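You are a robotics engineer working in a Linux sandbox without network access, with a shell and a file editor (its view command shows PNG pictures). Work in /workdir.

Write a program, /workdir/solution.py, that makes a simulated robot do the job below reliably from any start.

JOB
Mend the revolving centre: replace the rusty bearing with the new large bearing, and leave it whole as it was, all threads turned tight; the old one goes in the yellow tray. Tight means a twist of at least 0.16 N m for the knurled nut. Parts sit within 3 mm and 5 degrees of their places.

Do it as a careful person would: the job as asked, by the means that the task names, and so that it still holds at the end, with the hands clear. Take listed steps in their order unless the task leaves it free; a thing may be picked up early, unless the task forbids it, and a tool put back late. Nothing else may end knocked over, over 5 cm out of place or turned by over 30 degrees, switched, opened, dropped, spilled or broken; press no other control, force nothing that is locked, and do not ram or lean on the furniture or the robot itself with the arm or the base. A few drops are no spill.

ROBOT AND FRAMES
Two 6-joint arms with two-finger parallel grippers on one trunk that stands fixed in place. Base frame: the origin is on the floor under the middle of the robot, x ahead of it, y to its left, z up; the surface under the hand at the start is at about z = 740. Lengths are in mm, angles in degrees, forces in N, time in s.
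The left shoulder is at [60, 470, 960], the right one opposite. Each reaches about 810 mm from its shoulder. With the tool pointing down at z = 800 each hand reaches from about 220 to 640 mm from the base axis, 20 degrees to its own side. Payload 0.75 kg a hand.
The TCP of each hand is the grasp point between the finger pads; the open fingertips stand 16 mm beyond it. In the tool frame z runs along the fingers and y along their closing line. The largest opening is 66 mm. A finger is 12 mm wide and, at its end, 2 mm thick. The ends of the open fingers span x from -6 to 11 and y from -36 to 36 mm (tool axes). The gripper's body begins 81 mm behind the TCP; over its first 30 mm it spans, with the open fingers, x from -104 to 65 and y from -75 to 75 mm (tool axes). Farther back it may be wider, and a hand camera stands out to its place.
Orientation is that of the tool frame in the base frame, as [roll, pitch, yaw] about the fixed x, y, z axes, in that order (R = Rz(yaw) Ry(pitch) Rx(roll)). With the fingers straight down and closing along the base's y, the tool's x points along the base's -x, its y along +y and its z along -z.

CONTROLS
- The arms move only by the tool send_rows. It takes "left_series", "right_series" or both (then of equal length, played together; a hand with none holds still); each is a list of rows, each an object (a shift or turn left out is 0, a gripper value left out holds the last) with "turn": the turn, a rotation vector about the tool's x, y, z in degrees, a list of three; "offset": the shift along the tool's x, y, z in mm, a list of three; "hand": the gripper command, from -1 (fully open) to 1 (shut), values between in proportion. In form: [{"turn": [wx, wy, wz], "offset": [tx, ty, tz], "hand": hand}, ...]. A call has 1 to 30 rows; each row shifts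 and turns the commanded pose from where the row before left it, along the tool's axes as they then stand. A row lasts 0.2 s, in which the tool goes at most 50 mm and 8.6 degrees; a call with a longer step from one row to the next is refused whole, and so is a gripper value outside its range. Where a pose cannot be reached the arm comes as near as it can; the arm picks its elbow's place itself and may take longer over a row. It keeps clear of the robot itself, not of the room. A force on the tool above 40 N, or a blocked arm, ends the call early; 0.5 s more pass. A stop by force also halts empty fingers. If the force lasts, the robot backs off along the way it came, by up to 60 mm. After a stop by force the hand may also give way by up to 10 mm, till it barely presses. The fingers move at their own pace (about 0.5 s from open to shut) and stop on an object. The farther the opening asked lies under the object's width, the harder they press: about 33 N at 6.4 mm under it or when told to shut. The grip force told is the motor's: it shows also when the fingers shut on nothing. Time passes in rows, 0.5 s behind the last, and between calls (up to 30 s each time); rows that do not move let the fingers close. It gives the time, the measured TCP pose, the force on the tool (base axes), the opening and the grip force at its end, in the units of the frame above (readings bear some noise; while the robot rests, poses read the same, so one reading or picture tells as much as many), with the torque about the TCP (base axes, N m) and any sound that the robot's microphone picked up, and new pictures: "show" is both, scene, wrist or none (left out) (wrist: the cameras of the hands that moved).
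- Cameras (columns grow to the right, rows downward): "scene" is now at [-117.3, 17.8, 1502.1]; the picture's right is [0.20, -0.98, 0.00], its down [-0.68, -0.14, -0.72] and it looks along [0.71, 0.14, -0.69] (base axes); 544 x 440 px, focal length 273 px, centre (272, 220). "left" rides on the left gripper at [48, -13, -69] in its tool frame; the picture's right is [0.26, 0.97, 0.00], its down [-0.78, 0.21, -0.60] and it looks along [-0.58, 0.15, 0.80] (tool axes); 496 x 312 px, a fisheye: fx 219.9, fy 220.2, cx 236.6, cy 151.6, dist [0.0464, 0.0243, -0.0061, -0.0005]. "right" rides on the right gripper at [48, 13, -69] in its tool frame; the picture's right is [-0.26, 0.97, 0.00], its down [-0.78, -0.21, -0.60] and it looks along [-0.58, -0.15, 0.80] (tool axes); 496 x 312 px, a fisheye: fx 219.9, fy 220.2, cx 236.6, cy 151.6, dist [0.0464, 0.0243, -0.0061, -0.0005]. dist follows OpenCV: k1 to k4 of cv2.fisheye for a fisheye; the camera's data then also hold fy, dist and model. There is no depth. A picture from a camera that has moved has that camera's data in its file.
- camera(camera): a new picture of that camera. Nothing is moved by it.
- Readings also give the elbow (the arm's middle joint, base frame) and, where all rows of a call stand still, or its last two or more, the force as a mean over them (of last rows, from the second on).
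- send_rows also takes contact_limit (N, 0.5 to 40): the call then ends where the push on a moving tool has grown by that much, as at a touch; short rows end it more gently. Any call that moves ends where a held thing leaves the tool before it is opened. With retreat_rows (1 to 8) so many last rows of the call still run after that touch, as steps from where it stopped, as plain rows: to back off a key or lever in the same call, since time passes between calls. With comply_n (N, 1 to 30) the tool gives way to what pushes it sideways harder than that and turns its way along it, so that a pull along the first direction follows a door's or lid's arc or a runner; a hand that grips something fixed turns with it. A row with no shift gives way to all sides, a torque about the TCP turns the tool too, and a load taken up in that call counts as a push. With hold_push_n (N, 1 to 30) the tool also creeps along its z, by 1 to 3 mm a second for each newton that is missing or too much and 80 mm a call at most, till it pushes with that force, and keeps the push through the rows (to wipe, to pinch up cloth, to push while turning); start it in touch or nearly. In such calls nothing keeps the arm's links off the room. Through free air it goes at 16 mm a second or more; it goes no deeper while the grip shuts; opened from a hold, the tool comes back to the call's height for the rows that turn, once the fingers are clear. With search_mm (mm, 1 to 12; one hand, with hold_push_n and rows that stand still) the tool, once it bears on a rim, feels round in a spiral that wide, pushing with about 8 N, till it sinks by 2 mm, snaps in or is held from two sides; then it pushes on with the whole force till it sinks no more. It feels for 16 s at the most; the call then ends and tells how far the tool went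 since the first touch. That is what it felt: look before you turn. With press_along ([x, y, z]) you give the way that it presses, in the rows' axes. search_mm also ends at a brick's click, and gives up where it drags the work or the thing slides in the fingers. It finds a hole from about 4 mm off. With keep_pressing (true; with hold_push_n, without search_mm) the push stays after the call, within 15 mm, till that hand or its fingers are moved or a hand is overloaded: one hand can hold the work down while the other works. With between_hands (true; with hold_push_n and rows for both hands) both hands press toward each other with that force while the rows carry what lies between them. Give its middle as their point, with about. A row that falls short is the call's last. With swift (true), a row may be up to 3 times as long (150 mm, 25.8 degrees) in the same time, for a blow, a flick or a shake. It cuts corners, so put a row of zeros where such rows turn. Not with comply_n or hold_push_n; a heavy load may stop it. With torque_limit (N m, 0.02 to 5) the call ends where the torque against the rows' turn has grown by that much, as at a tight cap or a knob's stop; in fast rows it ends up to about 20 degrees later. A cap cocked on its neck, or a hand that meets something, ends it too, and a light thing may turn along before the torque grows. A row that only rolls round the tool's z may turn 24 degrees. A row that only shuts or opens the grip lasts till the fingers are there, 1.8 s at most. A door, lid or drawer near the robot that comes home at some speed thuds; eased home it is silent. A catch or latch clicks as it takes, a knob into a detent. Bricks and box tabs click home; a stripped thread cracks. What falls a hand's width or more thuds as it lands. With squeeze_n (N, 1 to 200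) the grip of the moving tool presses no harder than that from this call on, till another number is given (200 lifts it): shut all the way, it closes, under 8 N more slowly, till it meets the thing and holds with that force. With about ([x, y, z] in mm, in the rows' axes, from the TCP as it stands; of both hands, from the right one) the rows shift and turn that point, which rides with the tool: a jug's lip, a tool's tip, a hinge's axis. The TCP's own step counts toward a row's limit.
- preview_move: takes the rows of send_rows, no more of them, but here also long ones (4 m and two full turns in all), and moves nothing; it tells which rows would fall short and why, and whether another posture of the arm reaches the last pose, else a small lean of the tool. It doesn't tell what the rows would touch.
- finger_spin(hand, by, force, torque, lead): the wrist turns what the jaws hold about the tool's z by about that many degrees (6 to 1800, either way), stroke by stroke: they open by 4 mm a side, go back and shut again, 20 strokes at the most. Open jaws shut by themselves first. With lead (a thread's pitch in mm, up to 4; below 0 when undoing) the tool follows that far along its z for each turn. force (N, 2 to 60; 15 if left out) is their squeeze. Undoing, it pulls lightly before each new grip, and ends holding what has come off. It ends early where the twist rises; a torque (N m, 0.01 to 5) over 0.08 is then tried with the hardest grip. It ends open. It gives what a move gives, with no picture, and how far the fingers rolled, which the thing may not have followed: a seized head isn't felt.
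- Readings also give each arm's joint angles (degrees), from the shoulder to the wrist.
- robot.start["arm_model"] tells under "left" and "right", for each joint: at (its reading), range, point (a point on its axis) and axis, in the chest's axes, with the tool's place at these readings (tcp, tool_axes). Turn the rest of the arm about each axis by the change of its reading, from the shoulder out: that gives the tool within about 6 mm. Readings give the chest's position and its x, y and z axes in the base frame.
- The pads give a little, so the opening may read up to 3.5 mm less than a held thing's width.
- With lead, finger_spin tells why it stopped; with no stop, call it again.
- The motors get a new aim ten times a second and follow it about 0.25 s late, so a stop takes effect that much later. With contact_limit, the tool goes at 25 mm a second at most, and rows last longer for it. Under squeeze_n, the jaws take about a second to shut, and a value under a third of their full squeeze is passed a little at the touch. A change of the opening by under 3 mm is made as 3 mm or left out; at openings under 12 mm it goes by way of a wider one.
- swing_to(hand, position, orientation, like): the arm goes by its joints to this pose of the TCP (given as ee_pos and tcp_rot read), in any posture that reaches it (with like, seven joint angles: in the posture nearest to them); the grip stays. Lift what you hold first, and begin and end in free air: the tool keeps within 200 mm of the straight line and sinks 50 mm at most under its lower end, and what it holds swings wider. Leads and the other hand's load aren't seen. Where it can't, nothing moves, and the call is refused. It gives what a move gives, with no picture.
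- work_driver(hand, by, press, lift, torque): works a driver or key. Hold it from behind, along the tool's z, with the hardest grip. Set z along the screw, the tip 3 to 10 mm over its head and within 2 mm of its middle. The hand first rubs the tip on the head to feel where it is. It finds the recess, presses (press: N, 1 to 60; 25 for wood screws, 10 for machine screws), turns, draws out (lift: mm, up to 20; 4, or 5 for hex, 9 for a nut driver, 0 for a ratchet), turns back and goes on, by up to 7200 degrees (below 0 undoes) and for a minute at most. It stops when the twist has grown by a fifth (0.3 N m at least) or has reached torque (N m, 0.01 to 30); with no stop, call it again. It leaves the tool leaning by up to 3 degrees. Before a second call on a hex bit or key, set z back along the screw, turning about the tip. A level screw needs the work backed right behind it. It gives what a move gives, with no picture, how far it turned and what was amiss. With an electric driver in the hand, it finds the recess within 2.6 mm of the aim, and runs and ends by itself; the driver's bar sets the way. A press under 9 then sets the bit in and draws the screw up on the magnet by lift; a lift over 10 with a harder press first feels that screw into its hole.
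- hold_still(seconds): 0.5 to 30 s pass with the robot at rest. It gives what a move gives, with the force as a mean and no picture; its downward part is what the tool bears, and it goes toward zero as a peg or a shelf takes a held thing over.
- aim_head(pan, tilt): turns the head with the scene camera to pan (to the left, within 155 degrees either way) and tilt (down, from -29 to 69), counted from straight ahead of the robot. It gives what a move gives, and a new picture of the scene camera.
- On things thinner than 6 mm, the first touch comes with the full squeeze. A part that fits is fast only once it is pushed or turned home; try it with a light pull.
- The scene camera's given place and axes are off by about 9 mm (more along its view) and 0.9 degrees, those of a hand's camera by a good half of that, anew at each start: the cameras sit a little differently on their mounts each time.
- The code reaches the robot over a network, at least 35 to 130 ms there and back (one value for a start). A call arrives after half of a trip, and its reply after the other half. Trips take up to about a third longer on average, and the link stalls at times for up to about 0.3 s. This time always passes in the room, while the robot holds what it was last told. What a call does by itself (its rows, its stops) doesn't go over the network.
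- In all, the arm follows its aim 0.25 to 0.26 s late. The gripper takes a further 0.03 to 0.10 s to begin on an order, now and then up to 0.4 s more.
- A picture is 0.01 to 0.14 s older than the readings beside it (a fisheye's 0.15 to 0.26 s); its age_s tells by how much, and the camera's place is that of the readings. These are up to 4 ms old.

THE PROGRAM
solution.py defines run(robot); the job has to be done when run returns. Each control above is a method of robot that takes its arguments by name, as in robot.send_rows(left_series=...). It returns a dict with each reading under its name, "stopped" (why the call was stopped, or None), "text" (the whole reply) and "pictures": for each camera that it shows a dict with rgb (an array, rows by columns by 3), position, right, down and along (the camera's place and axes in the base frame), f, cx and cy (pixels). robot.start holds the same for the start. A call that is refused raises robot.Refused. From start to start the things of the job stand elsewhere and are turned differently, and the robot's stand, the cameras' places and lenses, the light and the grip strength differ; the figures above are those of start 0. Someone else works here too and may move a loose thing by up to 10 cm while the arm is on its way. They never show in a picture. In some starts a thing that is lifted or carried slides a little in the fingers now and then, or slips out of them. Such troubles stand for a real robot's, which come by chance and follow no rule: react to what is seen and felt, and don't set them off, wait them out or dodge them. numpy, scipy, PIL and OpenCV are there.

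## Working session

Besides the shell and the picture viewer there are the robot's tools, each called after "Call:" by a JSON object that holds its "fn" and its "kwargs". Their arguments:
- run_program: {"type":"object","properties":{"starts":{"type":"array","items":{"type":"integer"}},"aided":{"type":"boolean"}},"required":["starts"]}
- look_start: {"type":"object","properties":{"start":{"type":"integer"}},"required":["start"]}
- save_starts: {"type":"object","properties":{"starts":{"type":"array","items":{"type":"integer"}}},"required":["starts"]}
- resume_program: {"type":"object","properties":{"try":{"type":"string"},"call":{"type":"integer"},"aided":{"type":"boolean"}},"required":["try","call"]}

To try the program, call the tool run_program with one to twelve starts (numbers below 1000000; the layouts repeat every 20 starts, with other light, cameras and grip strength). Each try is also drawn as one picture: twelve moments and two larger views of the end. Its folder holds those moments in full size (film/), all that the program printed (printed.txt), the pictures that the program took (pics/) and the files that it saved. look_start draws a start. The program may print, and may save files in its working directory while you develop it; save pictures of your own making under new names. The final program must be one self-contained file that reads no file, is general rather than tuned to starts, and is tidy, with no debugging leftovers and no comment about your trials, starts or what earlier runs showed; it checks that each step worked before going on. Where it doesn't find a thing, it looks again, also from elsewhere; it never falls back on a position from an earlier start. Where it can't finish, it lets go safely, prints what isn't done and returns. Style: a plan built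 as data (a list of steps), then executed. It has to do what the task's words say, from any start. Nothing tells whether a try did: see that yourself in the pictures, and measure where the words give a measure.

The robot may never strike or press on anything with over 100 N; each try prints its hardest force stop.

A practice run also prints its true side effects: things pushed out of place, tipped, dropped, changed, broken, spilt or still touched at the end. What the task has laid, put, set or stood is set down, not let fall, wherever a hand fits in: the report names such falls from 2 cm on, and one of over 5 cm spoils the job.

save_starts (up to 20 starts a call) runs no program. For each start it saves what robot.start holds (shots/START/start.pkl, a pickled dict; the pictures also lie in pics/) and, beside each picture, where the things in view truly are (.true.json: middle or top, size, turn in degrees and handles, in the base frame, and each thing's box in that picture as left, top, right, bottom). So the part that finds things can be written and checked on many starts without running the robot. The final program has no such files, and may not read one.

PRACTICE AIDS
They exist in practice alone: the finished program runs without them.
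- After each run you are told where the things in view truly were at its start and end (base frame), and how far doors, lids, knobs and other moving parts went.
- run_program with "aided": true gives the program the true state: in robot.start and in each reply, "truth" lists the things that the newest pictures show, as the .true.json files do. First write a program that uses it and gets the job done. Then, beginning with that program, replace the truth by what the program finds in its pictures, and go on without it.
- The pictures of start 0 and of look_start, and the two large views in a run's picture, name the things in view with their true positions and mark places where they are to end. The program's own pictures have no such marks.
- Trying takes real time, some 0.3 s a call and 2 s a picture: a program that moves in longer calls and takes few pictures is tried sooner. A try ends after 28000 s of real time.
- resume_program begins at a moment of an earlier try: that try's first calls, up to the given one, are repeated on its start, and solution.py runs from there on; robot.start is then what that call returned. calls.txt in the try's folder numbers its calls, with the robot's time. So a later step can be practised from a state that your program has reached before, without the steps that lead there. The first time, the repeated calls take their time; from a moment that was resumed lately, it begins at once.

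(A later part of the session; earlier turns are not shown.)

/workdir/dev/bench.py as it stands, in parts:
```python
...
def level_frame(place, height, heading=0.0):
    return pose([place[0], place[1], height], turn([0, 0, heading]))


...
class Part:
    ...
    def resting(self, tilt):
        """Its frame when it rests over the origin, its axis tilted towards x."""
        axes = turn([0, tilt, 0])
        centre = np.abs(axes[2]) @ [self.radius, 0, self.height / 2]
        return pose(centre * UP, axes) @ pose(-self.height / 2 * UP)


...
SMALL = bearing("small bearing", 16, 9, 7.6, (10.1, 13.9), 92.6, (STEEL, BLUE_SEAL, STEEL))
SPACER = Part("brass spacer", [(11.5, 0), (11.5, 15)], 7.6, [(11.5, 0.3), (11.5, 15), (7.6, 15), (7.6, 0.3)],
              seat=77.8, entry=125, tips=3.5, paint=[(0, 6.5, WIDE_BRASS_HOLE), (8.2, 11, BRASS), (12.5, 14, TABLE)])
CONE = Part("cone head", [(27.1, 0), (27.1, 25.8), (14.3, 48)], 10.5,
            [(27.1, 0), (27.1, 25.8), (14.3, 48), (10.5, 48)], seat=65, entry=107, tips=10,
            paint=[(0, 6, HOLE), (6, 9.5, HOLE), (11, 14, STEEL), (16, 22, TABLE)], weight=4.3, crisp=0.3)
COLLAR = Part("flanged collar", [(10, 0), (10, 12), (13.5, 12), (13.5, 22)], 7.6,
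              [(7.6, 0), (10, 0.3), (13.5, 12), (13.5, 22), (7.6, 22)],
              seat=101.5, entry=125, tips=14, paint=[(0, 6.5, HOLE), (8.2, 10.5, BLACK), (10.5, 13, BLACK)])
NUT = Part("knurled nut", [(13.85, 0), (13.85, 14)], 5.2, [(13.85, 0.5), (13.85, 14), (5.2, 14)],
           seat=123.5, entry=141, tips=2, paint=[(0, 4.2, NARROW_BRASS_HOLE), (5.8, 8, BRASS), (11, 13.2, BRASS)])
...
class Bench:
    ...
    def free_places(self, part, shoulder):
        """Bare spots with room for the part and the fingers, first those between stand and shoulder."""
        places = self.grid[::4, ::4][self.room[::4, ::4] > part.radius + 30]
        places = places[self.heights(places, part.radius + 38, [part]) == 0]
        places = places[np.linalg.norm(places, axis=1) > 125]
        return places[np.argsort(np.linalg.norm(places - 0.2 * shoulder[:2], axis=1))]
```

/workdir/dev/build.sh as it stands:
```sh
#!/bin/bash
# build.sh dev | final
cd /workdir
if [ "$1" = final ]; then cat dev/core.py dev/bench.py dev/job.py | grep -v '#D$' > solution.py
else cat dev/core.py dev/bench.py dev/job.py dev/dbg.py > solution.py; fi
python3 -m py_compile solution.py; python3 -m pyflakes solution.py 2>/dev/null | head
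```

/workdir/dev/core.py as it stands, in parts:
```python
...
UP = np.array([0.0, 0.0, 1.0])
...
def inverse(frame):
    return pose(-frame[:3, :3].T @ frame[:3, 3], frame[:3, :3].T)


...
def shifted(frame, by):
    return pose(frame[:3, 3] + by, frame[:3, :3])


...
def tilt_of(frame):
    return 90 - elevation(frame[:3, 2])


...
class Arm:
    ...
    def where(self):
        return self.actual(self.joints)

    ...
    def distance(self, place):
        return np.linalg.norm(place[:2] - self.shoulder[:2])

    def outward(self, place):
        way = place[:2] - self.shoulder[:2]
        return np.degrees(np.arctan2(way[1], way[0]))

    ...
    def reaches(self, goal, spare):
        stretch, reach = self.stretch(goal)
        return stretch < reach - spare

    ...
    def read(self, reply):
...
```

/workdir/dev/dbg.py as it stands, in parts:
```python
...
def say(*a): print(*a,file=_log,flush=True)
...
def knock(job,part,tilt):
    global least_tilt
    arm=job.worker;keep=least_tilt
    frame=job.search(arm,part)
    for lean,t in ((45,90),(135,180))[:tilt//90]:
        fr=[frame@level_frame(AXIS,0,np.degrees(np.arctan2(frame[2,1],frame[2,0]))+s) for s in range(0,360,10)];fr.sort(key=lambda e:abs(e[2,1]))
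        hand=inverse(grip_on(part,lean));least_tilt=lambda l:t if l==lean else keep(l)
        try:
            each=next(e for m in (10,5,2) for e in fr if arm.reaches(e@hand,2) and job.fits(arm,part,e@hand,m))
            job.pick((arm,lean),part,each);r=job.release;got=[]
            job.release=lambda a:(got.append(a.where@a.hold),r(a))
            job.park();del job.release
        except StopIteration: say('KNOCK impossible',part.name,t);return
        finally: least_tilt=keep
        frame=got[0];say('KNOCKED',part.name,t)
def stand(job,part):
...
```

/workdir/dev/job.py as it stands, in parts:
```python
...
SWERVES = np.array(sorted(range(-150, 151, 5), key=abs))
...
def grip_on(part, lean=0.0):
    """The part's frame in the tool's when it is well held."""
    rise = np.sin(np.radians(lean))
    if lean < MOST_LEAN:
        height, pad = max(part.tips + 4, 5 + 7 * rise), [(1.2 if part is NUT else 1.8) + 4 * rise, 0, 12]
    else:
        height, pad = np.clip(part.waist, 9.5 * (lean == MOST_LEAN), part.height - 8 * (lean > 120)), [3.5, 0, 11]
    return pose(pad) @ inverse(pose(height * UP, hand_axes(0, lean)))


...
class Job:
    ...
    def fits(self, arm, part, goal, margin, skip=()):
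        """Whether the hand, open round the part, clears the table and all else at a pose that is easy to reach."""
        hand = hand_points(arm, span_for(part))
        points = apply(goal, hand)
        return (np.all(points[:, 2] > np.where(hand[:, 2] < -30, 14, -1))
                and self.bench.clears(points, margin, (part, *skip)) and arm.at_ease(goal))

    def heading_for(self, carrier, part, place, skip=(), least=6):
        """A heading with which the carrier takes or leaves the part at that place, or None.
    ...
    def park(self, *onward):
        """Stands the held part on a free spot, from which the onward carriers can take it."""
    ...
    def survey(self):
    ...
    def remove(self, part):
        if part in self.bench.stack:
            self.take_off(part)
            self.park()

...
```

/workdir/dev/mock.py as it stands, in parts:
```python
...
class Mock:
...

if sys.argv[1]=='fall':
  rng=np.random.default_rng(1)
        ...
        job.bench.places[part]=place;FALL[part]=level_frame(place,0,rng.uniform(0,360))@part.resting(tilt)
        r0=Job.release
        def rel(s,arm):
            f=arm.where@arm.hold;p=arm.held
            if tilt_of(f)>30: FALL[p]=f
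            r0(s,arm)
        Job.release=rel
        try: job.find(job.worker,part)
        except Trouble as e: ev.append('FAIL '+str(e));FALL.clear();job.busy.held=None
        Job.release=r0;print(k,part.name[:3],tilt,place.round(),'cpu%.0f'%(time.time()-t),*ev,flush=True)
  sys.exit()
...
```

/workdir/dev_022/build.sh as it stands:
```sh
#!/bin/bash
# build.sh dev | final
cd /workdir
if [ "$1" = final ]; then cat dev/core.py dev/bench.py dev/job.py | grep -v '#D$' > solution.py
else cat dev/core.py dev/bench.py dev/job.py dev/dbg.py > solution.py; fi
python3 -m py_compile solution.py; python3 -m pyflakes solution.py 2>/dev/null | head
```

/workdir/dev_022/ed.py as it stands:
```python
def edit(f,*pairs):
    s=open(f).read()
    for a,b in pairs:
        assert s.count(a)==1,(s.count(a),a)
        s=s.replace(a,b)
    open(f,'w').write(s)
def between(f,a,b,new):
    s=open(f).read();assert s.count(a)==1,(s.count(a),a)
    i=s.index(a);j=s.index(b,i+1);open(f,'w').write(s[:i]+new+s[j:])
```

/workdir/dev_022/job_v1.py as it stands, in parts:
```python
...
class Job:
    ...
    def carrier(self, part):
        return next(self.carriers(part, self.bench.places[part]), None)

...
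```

```bash
cd /workdir && cat > /tmp/e.py <<'E'
exec(open('/workdir/dev/ed.py').read())
edit('/workdir/dev/dbg.py',('((45,90),(135,180))','((50,90),(140,180))'))
edit('/workdir/dev/mock.py',('''        r0=Job.release
        def rel(s,arm):
            f=arm.where@arm.hold;p=arm.held
            if tilt_of(f)>30: FALL[p]=f
            r0(s,arm)
        Job.release=rel
''',''),('Job.release=r0;print','print'),("if sys.argv[1]=='fall':",'''r0=Job.release
def rel(s,arm):
    f=arm.where@arm.hold;p=arm.held
    if tilt_of(f)>30: FALL[p]=f
    r0(s,arm)
Job.release=rel
if sys.argv[1]=='fall':'''))
E
python3 /tmp/e.py; bash dev/build.sh dev;  (python3 dev/mock.py 20 24 > /tmp/m1.txt 2>&1 & python3 dev/mock.py 29 32 > /tmp/m2.txt 2>&1; wait; cat /tmp/m1.txt /tmp/m2.txt | sed -E 's/ j45 \[[^]]*\]//g;s/PICK //g' | cut -c1-850)
```

```text
knock: there is no free spot for the flanged collar
knock: there is no free spot for the flanged collar
knock: there is no free spot for the flanged collar
knock: there is no free spot for the flanged collar
not done: knock; stand; knock; stand; take off the cone head; knock; stand; take off the small bearing; take off the brass spacer; knock; stand; knock; stand
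20 t386 cpu7 elbow24 j5 44 knu>l[-104   72] fla>l[-56 120] fla l lean50 fla>l[-56 120] fla l lean140 fla>l[-56 120] fla l lean50 fla>l[-56 120] fla l lean140 fla>l[-56 120] fla l lean50 fla>l[-56 120] fla l lean140 fla>l[-56 120] fla l lean50 fla>l[-56 120] fla l lean140 fla>l[-56 120]
stand: the brass spacer does not stand up
stand: the brass spacer does not stand up
stand: the brass spacer does not stand up
stand: the brass spacer does not stand up
not done: stand; knock; stand
24 t1004 cpu82 elbow69 j5 31 knu>l[-108   88] fla>l[-44 120] fla l lean50 fla>l[-44 120] fla l lean50 fla>l[-44 120] knu l lean50 knu>l[-108   88] knu l lean50 knu>l[-108   88] con>l[-140  -24] con l lean50 con>l[-140  -24] con l lean50 con>l[-140  -24] sma>l[ 20 136] bra>l[-60 184] bra l lean50 bra>l[-60 184] bra l lean80 bra>l[-60 184] bra l lean80 bra>l[-60 184] bra l lean80 bra>l[-60 184] bra l lean80 bra>l[-60 184] bra l lean80 bra>l[-60 184] bra l lean80 bra>l[-60 184] bra l lean80 bra>l[-60 184] bra l lean80 bra>l[-60 184] bra l lean80 bra>l[-60 184] bra l lean80 bra>l[-60 184] bra l lean80 bra>l[-60 184] bra l lean80 bra>l[-60 184] bra l lean80 bra>l[-60 184] bra l lean80 bra>l[-60 184] bra l lean80 bra>l[-60 184] bra l lean80 bra>l[-60 184] bra l lean80 bra>l[-60 184] bra l lean80 bra>l[-60 184] bra l lean80 bra>l[-60 184] bra l 
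29 t627 cpu6 elbow24 j5 39 knu>r[ -98 -104] fla>r[ -34 -136] fla r lean50 fla>r[ -34 -136] fla r lean50 fla>r[ -34 -136] knu r lean50 knu>r[ -98 -104] knu r lean50 knu>r[ -98 -104] con>r[  46 -136] con r lean50 con>r[  46 -136] con r lean50 con>r[  46 -136] sma>r[-162  -72] bra>r[ -98 -168] bra r lean50 bra>r[ -98 -168] bra r lean50 bra>r[ -98 -168] sma r lean50 sma>r[-162  -72] sma r lean50 sma>r[-162  -72]
32 t606 cpu7 elbow49 j5 33 knu>l[-108   64] fla>l[-60 112] fla l lean50 fla>l[-60 112] fla l lean50 fla>l[-60 112] knu l lean50 knu>l[-124   48] knu l lean50 knu>l[-124   48] con>l[-140  128] con l lean50 con>l[-140  128] con l lean50 con>l[-140  128] sma>l[-156  -16] bra>l[-188   64] bra l lean50 bra>l[-188   64] bra l lean50 bra>l[-188   64] sma l lean50 sma>l[-156  -16] sma l lean50 sma>l[-156  -16]
```

```bash
cd /workdir && sed -i 's/part.height - 8 \* (lean > 120)/part.height - 9 * (lean > 120)/' dev/job.py && bash dev/build.sh dev && cat > /tmp/a.py <<'E'
import sys;sys.argv=['x']
exec(open('/workdir/dev/mock.py').read())
ev=[];M=Mock(24);job=Job(M);job.survey()
for p in (NUT,COLLAR,CONE,SMALL,SPACER): job.remove(p)
arm=job.worker;print(job.bench.places.values(),arm.shoulder)
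fp=job.bench.free_places(SPACER,arm.shoulder);print(len(fp))
n=0
for pl in fp:
    if 260<arm.distance(pl)<565:
        n+=1
        if n%6==0: print(pl,round(arm.distance(pl)),[job.heading_for((arm,l),SPACER,pl,(),m) is not None for l,m in ((50,15),(50,6),(40,15),(0,15))],end=' | ')
E
python3 /tmp/a.py | sed 's/True/1/g;s/False/0/g' | cut -c1-2500
```

```text
Traceback (most recent call last):
  File "/tmp/a.py", line 2, in <module>
    exec(open('/workdir/dev/mock.py').read())
    ~~~~^^^^^^^^^^^^^^^^^^^^^^^^^^^^^^^^^^^^^
  File "<string>", line 60, in <module>
IndexError: list index out of range
```

```bash
cd /workdir && sed -i "s/if sys.argv\[1\]=='fall'/if sys.argv[1:2]==['fall']/" dev/mock.py && python3 /tmp/a.py | sed 's/True/1/g;s/False/0/g' | cut -c1-2500
```

```text
dict_values([array([-66.,  17.]), array([-109.5,   87.1]), array([-45.5, 118.6]), array([-140.5,  -27. ]), array([ 18.8, 134.1]), array([-61.3, 182.7])]) [-372.2  301.9  220. ]
997
[-108.  168.] 296 [1, 1, 1, 0] | [-60. 184.] 334 [1, 1, 1, 1] | [-124.  184.] 275 [1, 1, 1, 0] | [-108.  200.] 283 [1, 1, 1, 0] | [-92. 216.] 293 [1, 1, 1, 0] | [-12. 216.] 370 [1, 1, 1, 1] | [  4. 216.] 386 [1, 1, 1, 1] | [100. 104.] 512 [1, 1, 1, 1] | [-76. 248.] 301 [1, 1, 1, 0] | [-44. 248.] 333 [1, 1, 1, 1] | [-28. 248.] 348 [1, 1, 1, 1] | [ 68. 200.] 452 [1, 1, 1, 1] | [ 36. 232.] 414 [1, 1, 1, 1] | [-108.  264.] 267 [1, 1, 1, 0] | [116. 152.] 511 [1, 1, 1, 1] | [ 36. 248.] 412 [1, 1, 1, 1] | [100. 200.] 483 [1, 1, 1, 1] | [-156. -152.] 503 [0, 0, 1, 1] | [148. 136.] 546 [1, 1, 1, 1] | [-156. -168.] 517 [0, 0, 0, 1] | [132. 200.] 514 [1, 1, 1, 1] | [ 84. 264.] 458 [1, 1, 1, 1] | [132. 232.] 509 [1, 1, 1, 1] | [148. 232.] 525 [1, 1, 1, 1] | [164. 232.] 541 [1, 1, 1, 1] | [180. 248.] 555 [1, 1, 1, 1] | 
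```

```bash
cd /workdir && cat > /tmp/e.py <<'E'
exec(open('/workdir/dev/ed.py').read())
edit('/workdir/dev/mock.py',('FALL[p]=f\n','FALL[p]=shifted(f,(p.resting(tilt_of(f))[2,3]-f[2,3])*UP)\n'))
edit('/workdir/dev/dbg.py',("frame=got[0];say(","frame=shifted(got[0],(part.resting(t)[2,3]-got[0][2,3])*UP);say("))
E
python3 /tmp/e.py; bash dev/build.sh dev;  (python3 dev/mock.py 20 24 > /tmp/m1.txt 2>&1 & python3 dev/mock.py 29 32 > /tmp/m2.txt 2>&1; wait; cat /tmp/m1.txt /tmp/m2.txt | sed -E 's/ j45 \[[^]]*\]//g;s/PICK //g;s/ ?[a-z]+>[lr]\[[^]]*\]//g' | cut -c1-450)
```

```text
20 t689 cpu8 elbow24 j5 31 fla l lean50 fla l lean140 fla l lean140 fla l lean50 knu l lean50 knu l lean50 con l lean50 con l lean50 bra l lean50 bra l lean50 sma l lean50 sma l lean50
24 t613 cpu20 elbow50 j5 31 fla l lean50 fla l lean50 knu l lean50 knu l lean50 con l lean50 con l lean50 bra l lean50 bra l lean50 sma l lean50 sma l lean50
29 t627 cpu7 elbow24 j5 39 fla r lean50 fla r lean50 knu r lean50 knu r lean50 con r lean50 con r lean50 bra r lean50 bra r lean50 sma r lean50 sma r lean50
32 t606 cpu7 elbow49 j5 33 fla l lean50 fla l lean50 knu l lean50 knu l lean50 con l lean50 con l lean50 bra l lean50 bra l lean50 sma l lean50 sma l lean50
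```

```bash
cd /workdir && cat > /tmp/e.py <<'E'
exec(open('/workdir/dev/ed.py').read())
edit('/workdir/dev/dbg.py',("            job.park();del job.release\n","""            def hf(carrier,p,place,skip=(),least=6):
                if carrier[1]!=50 or tilt!=180: return Job.heading_for(job,carrier,p,place,skip,least)
                return next((h for h in arm.outward(place)+SWERVES if all(arm.reaches(g,5) and job.fits(arm,p,g,12) for g in [level_frame(place,0,h)@p.resting(90)@inverse(grip_on(p,l)) for l in (50,140)])),None)
            job.heading_for=hf;job.park();del job.release,job.heading_for
"""))
E
python3 /tmp/e.py; bash dev/build.sh dev;  (python3 dev/mock.py 20 24 > /tmp/m1.txt 2>&1 & python3 dev/mock.py 29 32 > /tmp/m2.txt 2>&1; wait; cat /tmp/m1.txt /tmp/m2.txt | sed -E 's/ j45 \[[^]]*\]//g;s/PICK //g;s/ ?[a-z]+>[lr]\[[^]]*\]//g' | cut -c1-250)
```

```text
20 t689 cpu8 elbow24 j5 31 fla l lean50 fla l lean140 fla l lean140 fla l lean50 knu l lean50 knu l lean50 con l lean50 con l lean50 bra l lean50 bra l lean50 sma l lean50 sma l lean50
24 t691 cpu23 elbow50 j5 31 fla l lean50 fla l lean140 fla l lean140 fla l lean50 knu l lean50 knu l lean50 con l lean50 con l lean50 bra l lean50 bra l lean50 sma l lean50 sma l lean50
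29 t695 cpu8 elbow24 j5 39 fla r lean50 fla r lean140 fla r lean140 fla r lean50 knu r lean50 knu r lean50 con r lean50 con r lean50 bra r lean50 bra r lean50 sma r lean50 sma r lean50
32 t673 cpu7 elbow50 j5 33 fla l lean50 fla l lean140 fla l lean140 fla l lean50 knu l lean50 knu l lean50 con l lean50 con l lean50 bra l lean50 bra l lean50 sma l lean50 sma l lean50
```

Call:
{"fn": "run_program", "kwargs": {"starts": [100,104,109,112], "aided": true}}

```text
start 100: the program ran to its end; ended at 531 s after 305 calls; force stops 0; side effects: none; picture: runs/026_start100/film.png
truly, at the start (base frame, mm): large bearing middle [541.0, 14.0, 745.0], turned 93.0 degrees; cone head middle [530.0, 140.0, 829.0], turned -90.0 degrees; flanged collar middle [530.0, 140.0, 852.0], turned -90.0 degrees; knurled nut middle [530.0, 140.0, 871.0], turned -90.0 degrees; scrap tray top [451.0, -113.0, 744.0], turned -55.0 degrees; yellow tray middle [451.0, -113.0, 752.0], turned -55.0 degrees; leaflet middle [713.0, 226.0, 873.0], turned -96.0 degrees
truly, at the end (base frame, mm): large bearing middle [541.0, 14.0, 745.0], turned 93.0 degrees; cone head middle [530.0, 140.0, 829.0], turned -90.0 degrees; flanged collar middle [380.0, 164.0, 752.0], turned 147.0 degrees; knurled nut middle [425.0, 216.0, 747.0], turned 53.0 degrees; scrap tray top [451.0, -113.0, 744.0], turned -55.0 degrees
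stand: the flanged collar is no longer where it was
stand: the flanged collar is no longer where it was
stand: the flanged collar is no longer where it was
stand: no hand gets at the fallen flanged collar
not done: stand; knock; stand; take off the cone head; knock; stand; take off the small bearing; take off the brass spacer; knock; stand; knock; stand

start 104: the program ran to its end; ended at 311 s after 190 calls; force stops 0; side effects: none; picture: runs/026_start104/film.png
truly, at the start (base frame, mm): large bearing middle [364.0, 157.0, 745.0], turned -43.0 degrees; cone head middle [430.0, 140.0, 829.0], turned -90.0 degrees; flanged collar middle [430.0, 140.0, 852.0], turned -90.0 degrees; knurled nut middle [430.0, 140.0, 871.0], turned -90.0 degrees; scrap tray top [374.0, -47.0, 744.0], turned -109.0 degrees; yellow tray middle [374.0, -47.0, 752.0], turned -109.0 degrees; leaflet middle [741.0, 22.0, 873.0], turned -101.0 degrees
truly, at the end (base frame, mm): large bearing middle [364.0, 157.0, 745.0], turned -43.0 degrees; cone head middle [430.0, 140.0, 829.0], turned -90.0 degrees; flanged collar middle [308.0, 164.0, 751.0], turned -108.0 degrees; knurled nut middle [341.0, 229.0, 747.0], turned 178.0 degrees; scrap tray top [374.0, -47.0, 744.0], turned -109.0 degrees
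knock: the arm was stopped: a row fell short
knock: the arm was stopped: a row fell short
knock: the arm was stopped: a row fell short
knock: the arm was stopped: a row fell short
not done: knock; stand; knock; stand; take off the cone head; knock; stand; take off the small bearing; take off the brass spacer; knock; stand; knock; stand

start 109: the program ran to its end; ended at 1368 s after 715 calls; force stops 0; side effects: none; picture: runs/026_start109/film.png
truly, at the start (base frame, mm): large bearing middle [354.0, -43.0, 745.0], turned -97.0 degrees; cone head middle [430.0, -10.0, 829.0], turned -90.0 degrees; flanged collar middle [430.0, -10.0, 852.0], turned -90.0 degrees; knurled nut middle [430.0, -10.0, 871.0], turned -90.0 degrees; scrap tray top [341.0, -328.0, 744.0], turned -106.0 degrees; yellow tray middle [341.0, -328.0, 752.0], turned -106.0 degrees
truly, at the end (base frame, mm): large bearing middle [354.0, -43.0, 745.0], turned -97.0 degrees; brass spacer middle [288.0, -181.0, 747.0], turned -41.0 degrees; small bearing middle [270.0, -69.0, 744.0], turned -128.0 degrees; cone head middle [479.0, -144.0, 764.0], turned 116.0 degrees; flanged collar middle [316.0, -122.0, 751.0], turned 61.0 degrees; knurled nut middle [399.0, -130.0, 747.0], turned 60.0 degrees; rusty bearing middle [430.0, -10.0, 813.0], turned -90.0 degrees; scrap tray top [341.0, -328.0, 744.0], turned -106.0 degrees; yellow tray middle [341.0, -328.0, 752.0], turned -106.0 degrees
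stand: the fingers missed the knurled nut
stand: the small bearing is no longer where it was
stand: the small bearing is no longer where it was
stand: the small bearing is not to be found

start 112: the program ran to its end; ended at 628 s after 350 calls; force stops 0; side effects: none; picture: runs/026_start112/film.png
truly, at the start (base frame, mm): large bearing middle [552.0, 65.0, 745.0], turned -41.0 degrees; cone head middle [530.0, 190.0, 829.0], turned -90.0 degrees; flanged collar middle [530.0, 190.0, 852.0], turned -90.0 degrees; knurled nut middle [530.0, 190.0, 871.0], turned -90.0 degrees; scrap tray top [426.0, 53.0, 744.0], turned 6.0 degrees; yellow tray middle [426.0, 53.0, 752.0], turned 6.0 degrees
truly, at the end (base frame, mm): large bearing middle [552.0, 65.0, 745.0], turned -41.0 degrees; small bearing middle [530.0, 190.0, 837.0], turned -90.0 degrees; cone head middle [530.0, 190.0, 829.0], turned -90.0 degrees; flanged collar middle [428.0, 310.0, 752.0], turned -172.0 degrees; knurled nut middle [414.0, 239.0, 747.0], turned -10.0 degrees; scrap tray top [426.0, 53.0, 744.0], turned 6.0 degrees
stand: the flanged collar is not to be found
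stand: no hand gets at the fallen flanged collar
stand: the flanged collar is not to be found
stand: no hand gets at the fallen flanged collar
not done: stand; knock; stand; take off the cone head; knock; stand; take off the small bearing; take off the brass spacer; knock; stand; knock; stand
```

```bash
cd /workdir && for s in 100 109; do echo "== $s"; sed -n '/STEP 3/,$p' runs/026_start$s/log.txt | grep -E "KNOCK|STOOD|anyhow|again|picked|down|MISS|TROUBLE|changes|search|STOP|blob" | sed -E 's/flanged |knurled |brass | head//g;s/  +/ /g' | cut -c1-150 | head -62; done
```

```text
== 100
 again collar 0.78 [ 2.1 1.1 -1.5 0.3 -0.9 0. ] [-132.2 17.3 -1.5] [-133. 14. 0.] t0
 picked collar left lean 50 op 25.7 [16.5 0. 21.6]
 down collar [-133.8 25.6 12.3] 0 8 [-2. 2. 7.]
KNOCKED collar 90
 again collar 0.75 [-0.1 2.6 1.9 -0.3 0.5 0. ] [-134. 12.4 2.6] [-135. 12. 3.] t91
 picked collar left lean 140 op 25.7 [12.7 0. 0.9]
 down collar [-137.5 15.2 22.5] 0 4 [-4. 4. 6.]
KNOCKED collar 180
 anyhow collar 0.73 least 0.54 [-138. 15.4 -0.2] t180 [-138. 14. 0.] t180
 again collar 0.72 [ 1.2 -0.4 1.5 -0.5 1. 0. ] [-137.2 16.5 -1.7] [-138. 14. 0.] t180
 picked collar left lean 140 op 25.6 [11.5 0. 1.4]
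 down collar [-131.2 26.7 13.6] 0 4 [-2. -1. 6.]
 changes (array([-136., 24.]), 1.93, False) (array([-96., 76.]), 2.34, True)
 search collar [-136. 24.] [-150. 24. 1.] t74
 blob collar 0.21 [-151. 27.]
 blob collar 0.21 [-152. 27.]
 anyhow collar 0.54 least 0.52 [-147.1 23. 2.6] t90 [-150. 24. 1.] t74
 again collar 0.32 [ 2.2 -0.7 0.7 0.2 0. 0. ] [-146.1 23.3 0.4] [-150. 24. 1.] t74
TROUBLE stand the collar is no longer where it was
 changes (array([-136., 24.]), 1.95, False) (array([-96., 76.]), 2.34, True)
 search collar [-136. 24.] [-150. 24. 1.] t74
 blob collar 0.21 [-151. 27.]
 blob collar 0.20 [-152. 27.]
 anyhow collar 0.54 least 0.52 [-147.4 23.1 2.6] t90 [-150. 24. 1.] t74
 again collar 0.31 [ 2.1 -0.7 0.9 0.3 -0. 0. ] [-146.3 23.6 0.5] [-150. 24. 1.] t74
TROUBLE stand the collar is no longer where it was
 changes (array([-136., 24.]), 1.95, False) (array([-96., 76.]), 2.36, True)
 search collar [-136. 24.] [-150. 24. 1.] t74
 blob collar 0.21 [-151. 27.]
 blob collar 0.21 [-152. 27.]
 anyhow collar 0.52 least 0.52 [-147.2 23.2 2.6] t90 [-150. 24. 1.] t74
 search collar [-96. 76.] [-150. 24. 1.] t74
 blob collar 0.56 [-101. 42.]
 search collar [-147.4 23.1] [-150. 24. 1.] t74
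 blob collar 0.22 [-151.4 27.1]
 anyhow collar 0.50 least 0.52 [-147.2 23.3 2.5] t91 [-150. 24. 1.] t74
 search collar [70. 0.] [-150. 24. 1.] t74
 blob collar 0.53 [38. 14.]
 search collar [49.5 49.5] [-150. 24. 1.] t74
 blob collar 0.37 [26.5 47.5]
 blob collar 0.40 [25.5 47.5]
 anyhow collar 0.58 least 0.52 [37.8 46.2 32.3] t53 [-150. 24. 1.] t74
 again collar 0.20 [ 0. 0.4 0.5 0. -0.1 0. ] [38.4 46.5 32.4] [-150. 24. 1.] t74
TROUBLE stand the collar is no longer where it was
 changes (array([-136., 24.]), 1.96, False) (array([-96., 76.]), 2.37, True)
 search collar [-136. 24.] [-150. 24. 1.] t74
 blob collar 0.23 [-151. 27.]
 blob collar 0.21 [-151. 27.]
 anyhow collar 0.50 least 0.52 [-148.7 27. 2.4] t90 [-150. 24. 1.] t74
 search collar [-96. 76.] [-150. 24. 1.] t74
 blob collar 0.57 [-74. 49.]
 search collar [37.8 46.2] [-150. 24. 1.] t74
 blob collar 0.37 [25.8 48.2]
 anyhow collar 0.44 least 0.52 [23.4 52.7 18.8] t77 [-150. 24. 1.] t74
 search collar [70. 0.] [-150. 24. 1.] t74
 blob collar 0.54 [37. 2.]
 search collar [49.5 49.5] [-150. 24. 1.] t74
 blob collar 0.41 [25.5 45.5]
 blob collar 0.37 [25.5 48.5]
 anyhow collar 0.42 least 0.52 [22.2 53.1 17.9] t72 [-150. 24. 1.] t74
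 search collar [ 49.5 -49.5] [-150. 24. 1.] t74
 blob collar 0.36 [ 25.5 -43.5]
== 109
 again collar 0.76 [ 1.6 -1.2 -0.4 -0.3 -0.8 0. ] [ -27.3 -116.5 -0.4] [ -28. -118. 0.] t0
 picked collar right lean 50 op 25.5 [18.2 0. 22.3]
 down collar [ -42.6 -121.5 13.1] 0 4 [-7. -4. 2.]
KNOCKED collar 90
 again collar 0.43 [ 1.5 5.7 -4.3 -0.2 -0.2 -0. ] [ -34.6 -117.8 1. ] [ -35. -116. 1.] t74
 picked collar right lean 140 op 25.5 [11.5 0. 0.9]
 down collar [ -30.7 -122.6 21.8] 0 8 [2. 0. 7.]
KNOCKED collar 180
 anyhow collar 0.75 least 0.55 [ -26.9 -123. -0.2] t180 [ -27. -122. 0.] t180
 again collar 0.70 [0.2 0.6 0.3 0.7 0.2 0. ] [ -26.5 -122.7 -0.5] [ -27. -122. 0.] t180
 picked collar right lean 140 op 25.5 [11.4 0. 1.4]
 down collar [-106.9 -104. 13.6] 0 4 [-1. -2. 1.]
 changes (array([-132., -36.]), 2.15, True) (array([ -84., -104.]), 1.91, False) (array([108., 0.]), 3.09, True)
 search collar [ -84. -104.] [ -96. -104. 3.] t92
 blob collar 0.19 [-100. -107.]
 blob collar 0.19 [-100. -107.]
 anyhow collar 0.61 least 0.52 [ -96. -104.4 2.5] t91 [ -96. -104. 3.] t92
 again collar 0.55 [ 0.6 -0. -0.2 0.1 0.7 -0. ] [ -96.2 -104.4 1.8] [ -96. -104. 3.] t92
 picked collar right lean 50 op 25.5 [16.9 0. 22.1]
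 down collar [ -96.8 -105.7 0.4] 0 4 [ 0. -1. 2.]
STOOD collar [ -98. -104. 0.] t0
 again nut 0.83 [-0.1 -1.2 0.3 -0.4 -0.3 0. ] [-139.5 -33.9 0.1] [-140. -33. 0.] t0
 picked nut right lean 50 op 26.6 [11.6 0. 17.5]
 down nut [ -39.8 -122. 13.8] 0 4 [1. 0. 4.]
KNOCKED nut 90
 changes (array([ -84., -108.]), 1.94, True) (array([ -72., -388.]), 0.37, False) (array([ -20., -116.]), 2.27, False) (array([108., 0.]), 3.06, True)
 search nut [ -20. -116.] [ -33. -114. 7.] t90
 blob nut 0.37 [ -30. -120.]
 anyhow nut 0.83 least 0.52 [ -32.7 -114.4 6.7] t90 [ -33. -114. 7.] t90
 again nut 0.66 [ 0.7 -0. -1. -0.4 -0.2 -0. ] [ -31.6 -114.5 6. ] [ -33. -114. 7.] t90
 MISS nut 6.7 [ -33. -114. 7.] t90
TROUBLE stand the fingers missed the nut
 changes (array([ -96., -120.]), 1.91, True) (array([ -40., -384.]), 0.33, False) (array([ -8., -104.]), 2.49, False) (array([108., 0.]), 3.07, True)
 search nut [ -8. -104.] [ -20. -102. 7.] t90
 blob nut 0.42 [ -17. -101.]
 anyhow nut 0.78 least 0.52 [ -19.1 -101.8 7. ] t89 [ -20. -102. 7.] t90
 again nut 0.65 [-1.3 -1. -0. 0.6 0.2 0. ] [ -19.6 -102.7 8.2] [ -20. -102. 7.] t90
 picked nut right lean 50 op 26.3 [11.3 0. 16.7]
 down nut [ -29.9 -122.3 1.3] 0 4 [-1. -1. 2.]
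STOOD nut [ -31. -120. 0.] t0
 down cone [ 49.1 -137.7 1.4] 0 4 [-2. -2. -0.]
 anyhow cone 0.68 least 0.75 [ 48.4 -137.9 0.2] t0 [ 49. -137. 0.] t0
 again cone 0.62 [-0.5 -1.3 -0.3 0.1 1.3 -0. ] [ 49.7 -137.6 -0.2] [ 49. -137. 0.] t0
 picked cone right lean 50 op 53.6 [13.7 0. 18.5]
 down cone [ 29.7 -126.8 27.5] 0 4 [-2. -3. 0.]
KNOCKED cone 90
 changes (array([ -96., -120.]), 1.9, True) (array([ -20., -124.]), 2.01, True) (array([ 48., -136.]), 1.88, False) (array([52., 0.]), 2.26, True) (ar
 search cone [ 48. -136.] [ 51. -137. 3.] t90
 blob cone 0.17 [ 66. -148.]
 blob cone 0.17 [ 41. -132.]
 blob cone 0.18 [ 65. -139.]
 search cone [ 84. -152.] [ 51. -137. 3.] t90
 blob cone 0.22 [ 63. -136.]
 blob cone 0.18 [ 37. -129.]
 blob cone 0.18 [ 65. -139.]
 search cone [104. 0.] [ 51. -137. 3.] t90
 blob cone 0.41 [100. -34.]
 blob cone 0.41 [101. -41.]
 anyhow cone 0.01 least 0.37 [100.8 -40.8 -0. ] t0 [ 51. -137. 3.] t90
 search cone [52. 0.] [ 51. -137. 3.] t90
 blob cone 0.42 [81. -9.]
 blob cone 0.41 [100. -29.]
```

```bash
cd /workdir; ls; ls dev; wc -l dev/*.py; cat dev/plan.txt
```

```text
__pycache__
dev
dev_022
pics
runs
shots
solution.py
start0
an1.py
an2.py
an3.py
an4.py
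an5.py
an6.py
an7.py
an8.py
an9.py
bench.py
build.sh
cal_finger.py
cal_parts.py
cal_stand.py
cam.py
core.py
core_v1.py
dbg.py
ed.py
exp1.py
exp2.py
exp3.py
exp4.py
exp5.py
exp6.py
exp7.py
exp8.py
exp9.py
exp_base.py
fit.py
job.py
job_v1.py
kin.py
lib.py
mock.py
mont.py
plan.txt
plot.py
resume.txt
st.py
standfit.pkl
    21 dev/an1.py
    27 dev/an2.py
    28 dev/an3.py
     7 dev/an4.py
    14 dev/an5.py
    22 dev/an6.py
    15 dev/an7.py
    18 dev/an8.py
    32 dev/an9.py
   272 dev/bench.py
    62 dev/cal_finger.py
    34 dev/cal_parts.py
    92 dev/cal_stand.py
    36 dev/cam.py
   758 dev/core.py
   656 dev/core_v1.py
   121 dev/dbg.py
     9 dev/ed.py
    40 dev/exp1.py
    58 dev/exp2.py
    77 dev/exp3.py
    87 dev/exp4.py
    24 dev/exp5.py
   117 dev/exp6.py
    37 dev/exp7.py
    30 dev/exp8.py
    31 dev/exp9.py
   109 dev/exp_base.py
    37 dev/fit.py
   881 dev/job.py
   569 dev/job_v1.py
    29 dev/kin.py
    17 dev/lib.py
    75 dev/mock.py
    20 dev/mont.py
    17 dev/plot.py
     7 dev/st.py
  4486 total
PLAN[:3]+[("knock",knock,COLLAR,180),("stand",stand,COLLAR),("knock",knock,NUT,90),("stand",stand,NUT),PLAN[3],("knock",knock,CONE,90),("stand",stand,CONE)]+PLAN[4:6]+[("knock",knock,SPACER,90),("stand",stand,SPACER),("knock",knock,SMALL,90),("stand",stand,SMALL)]
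```

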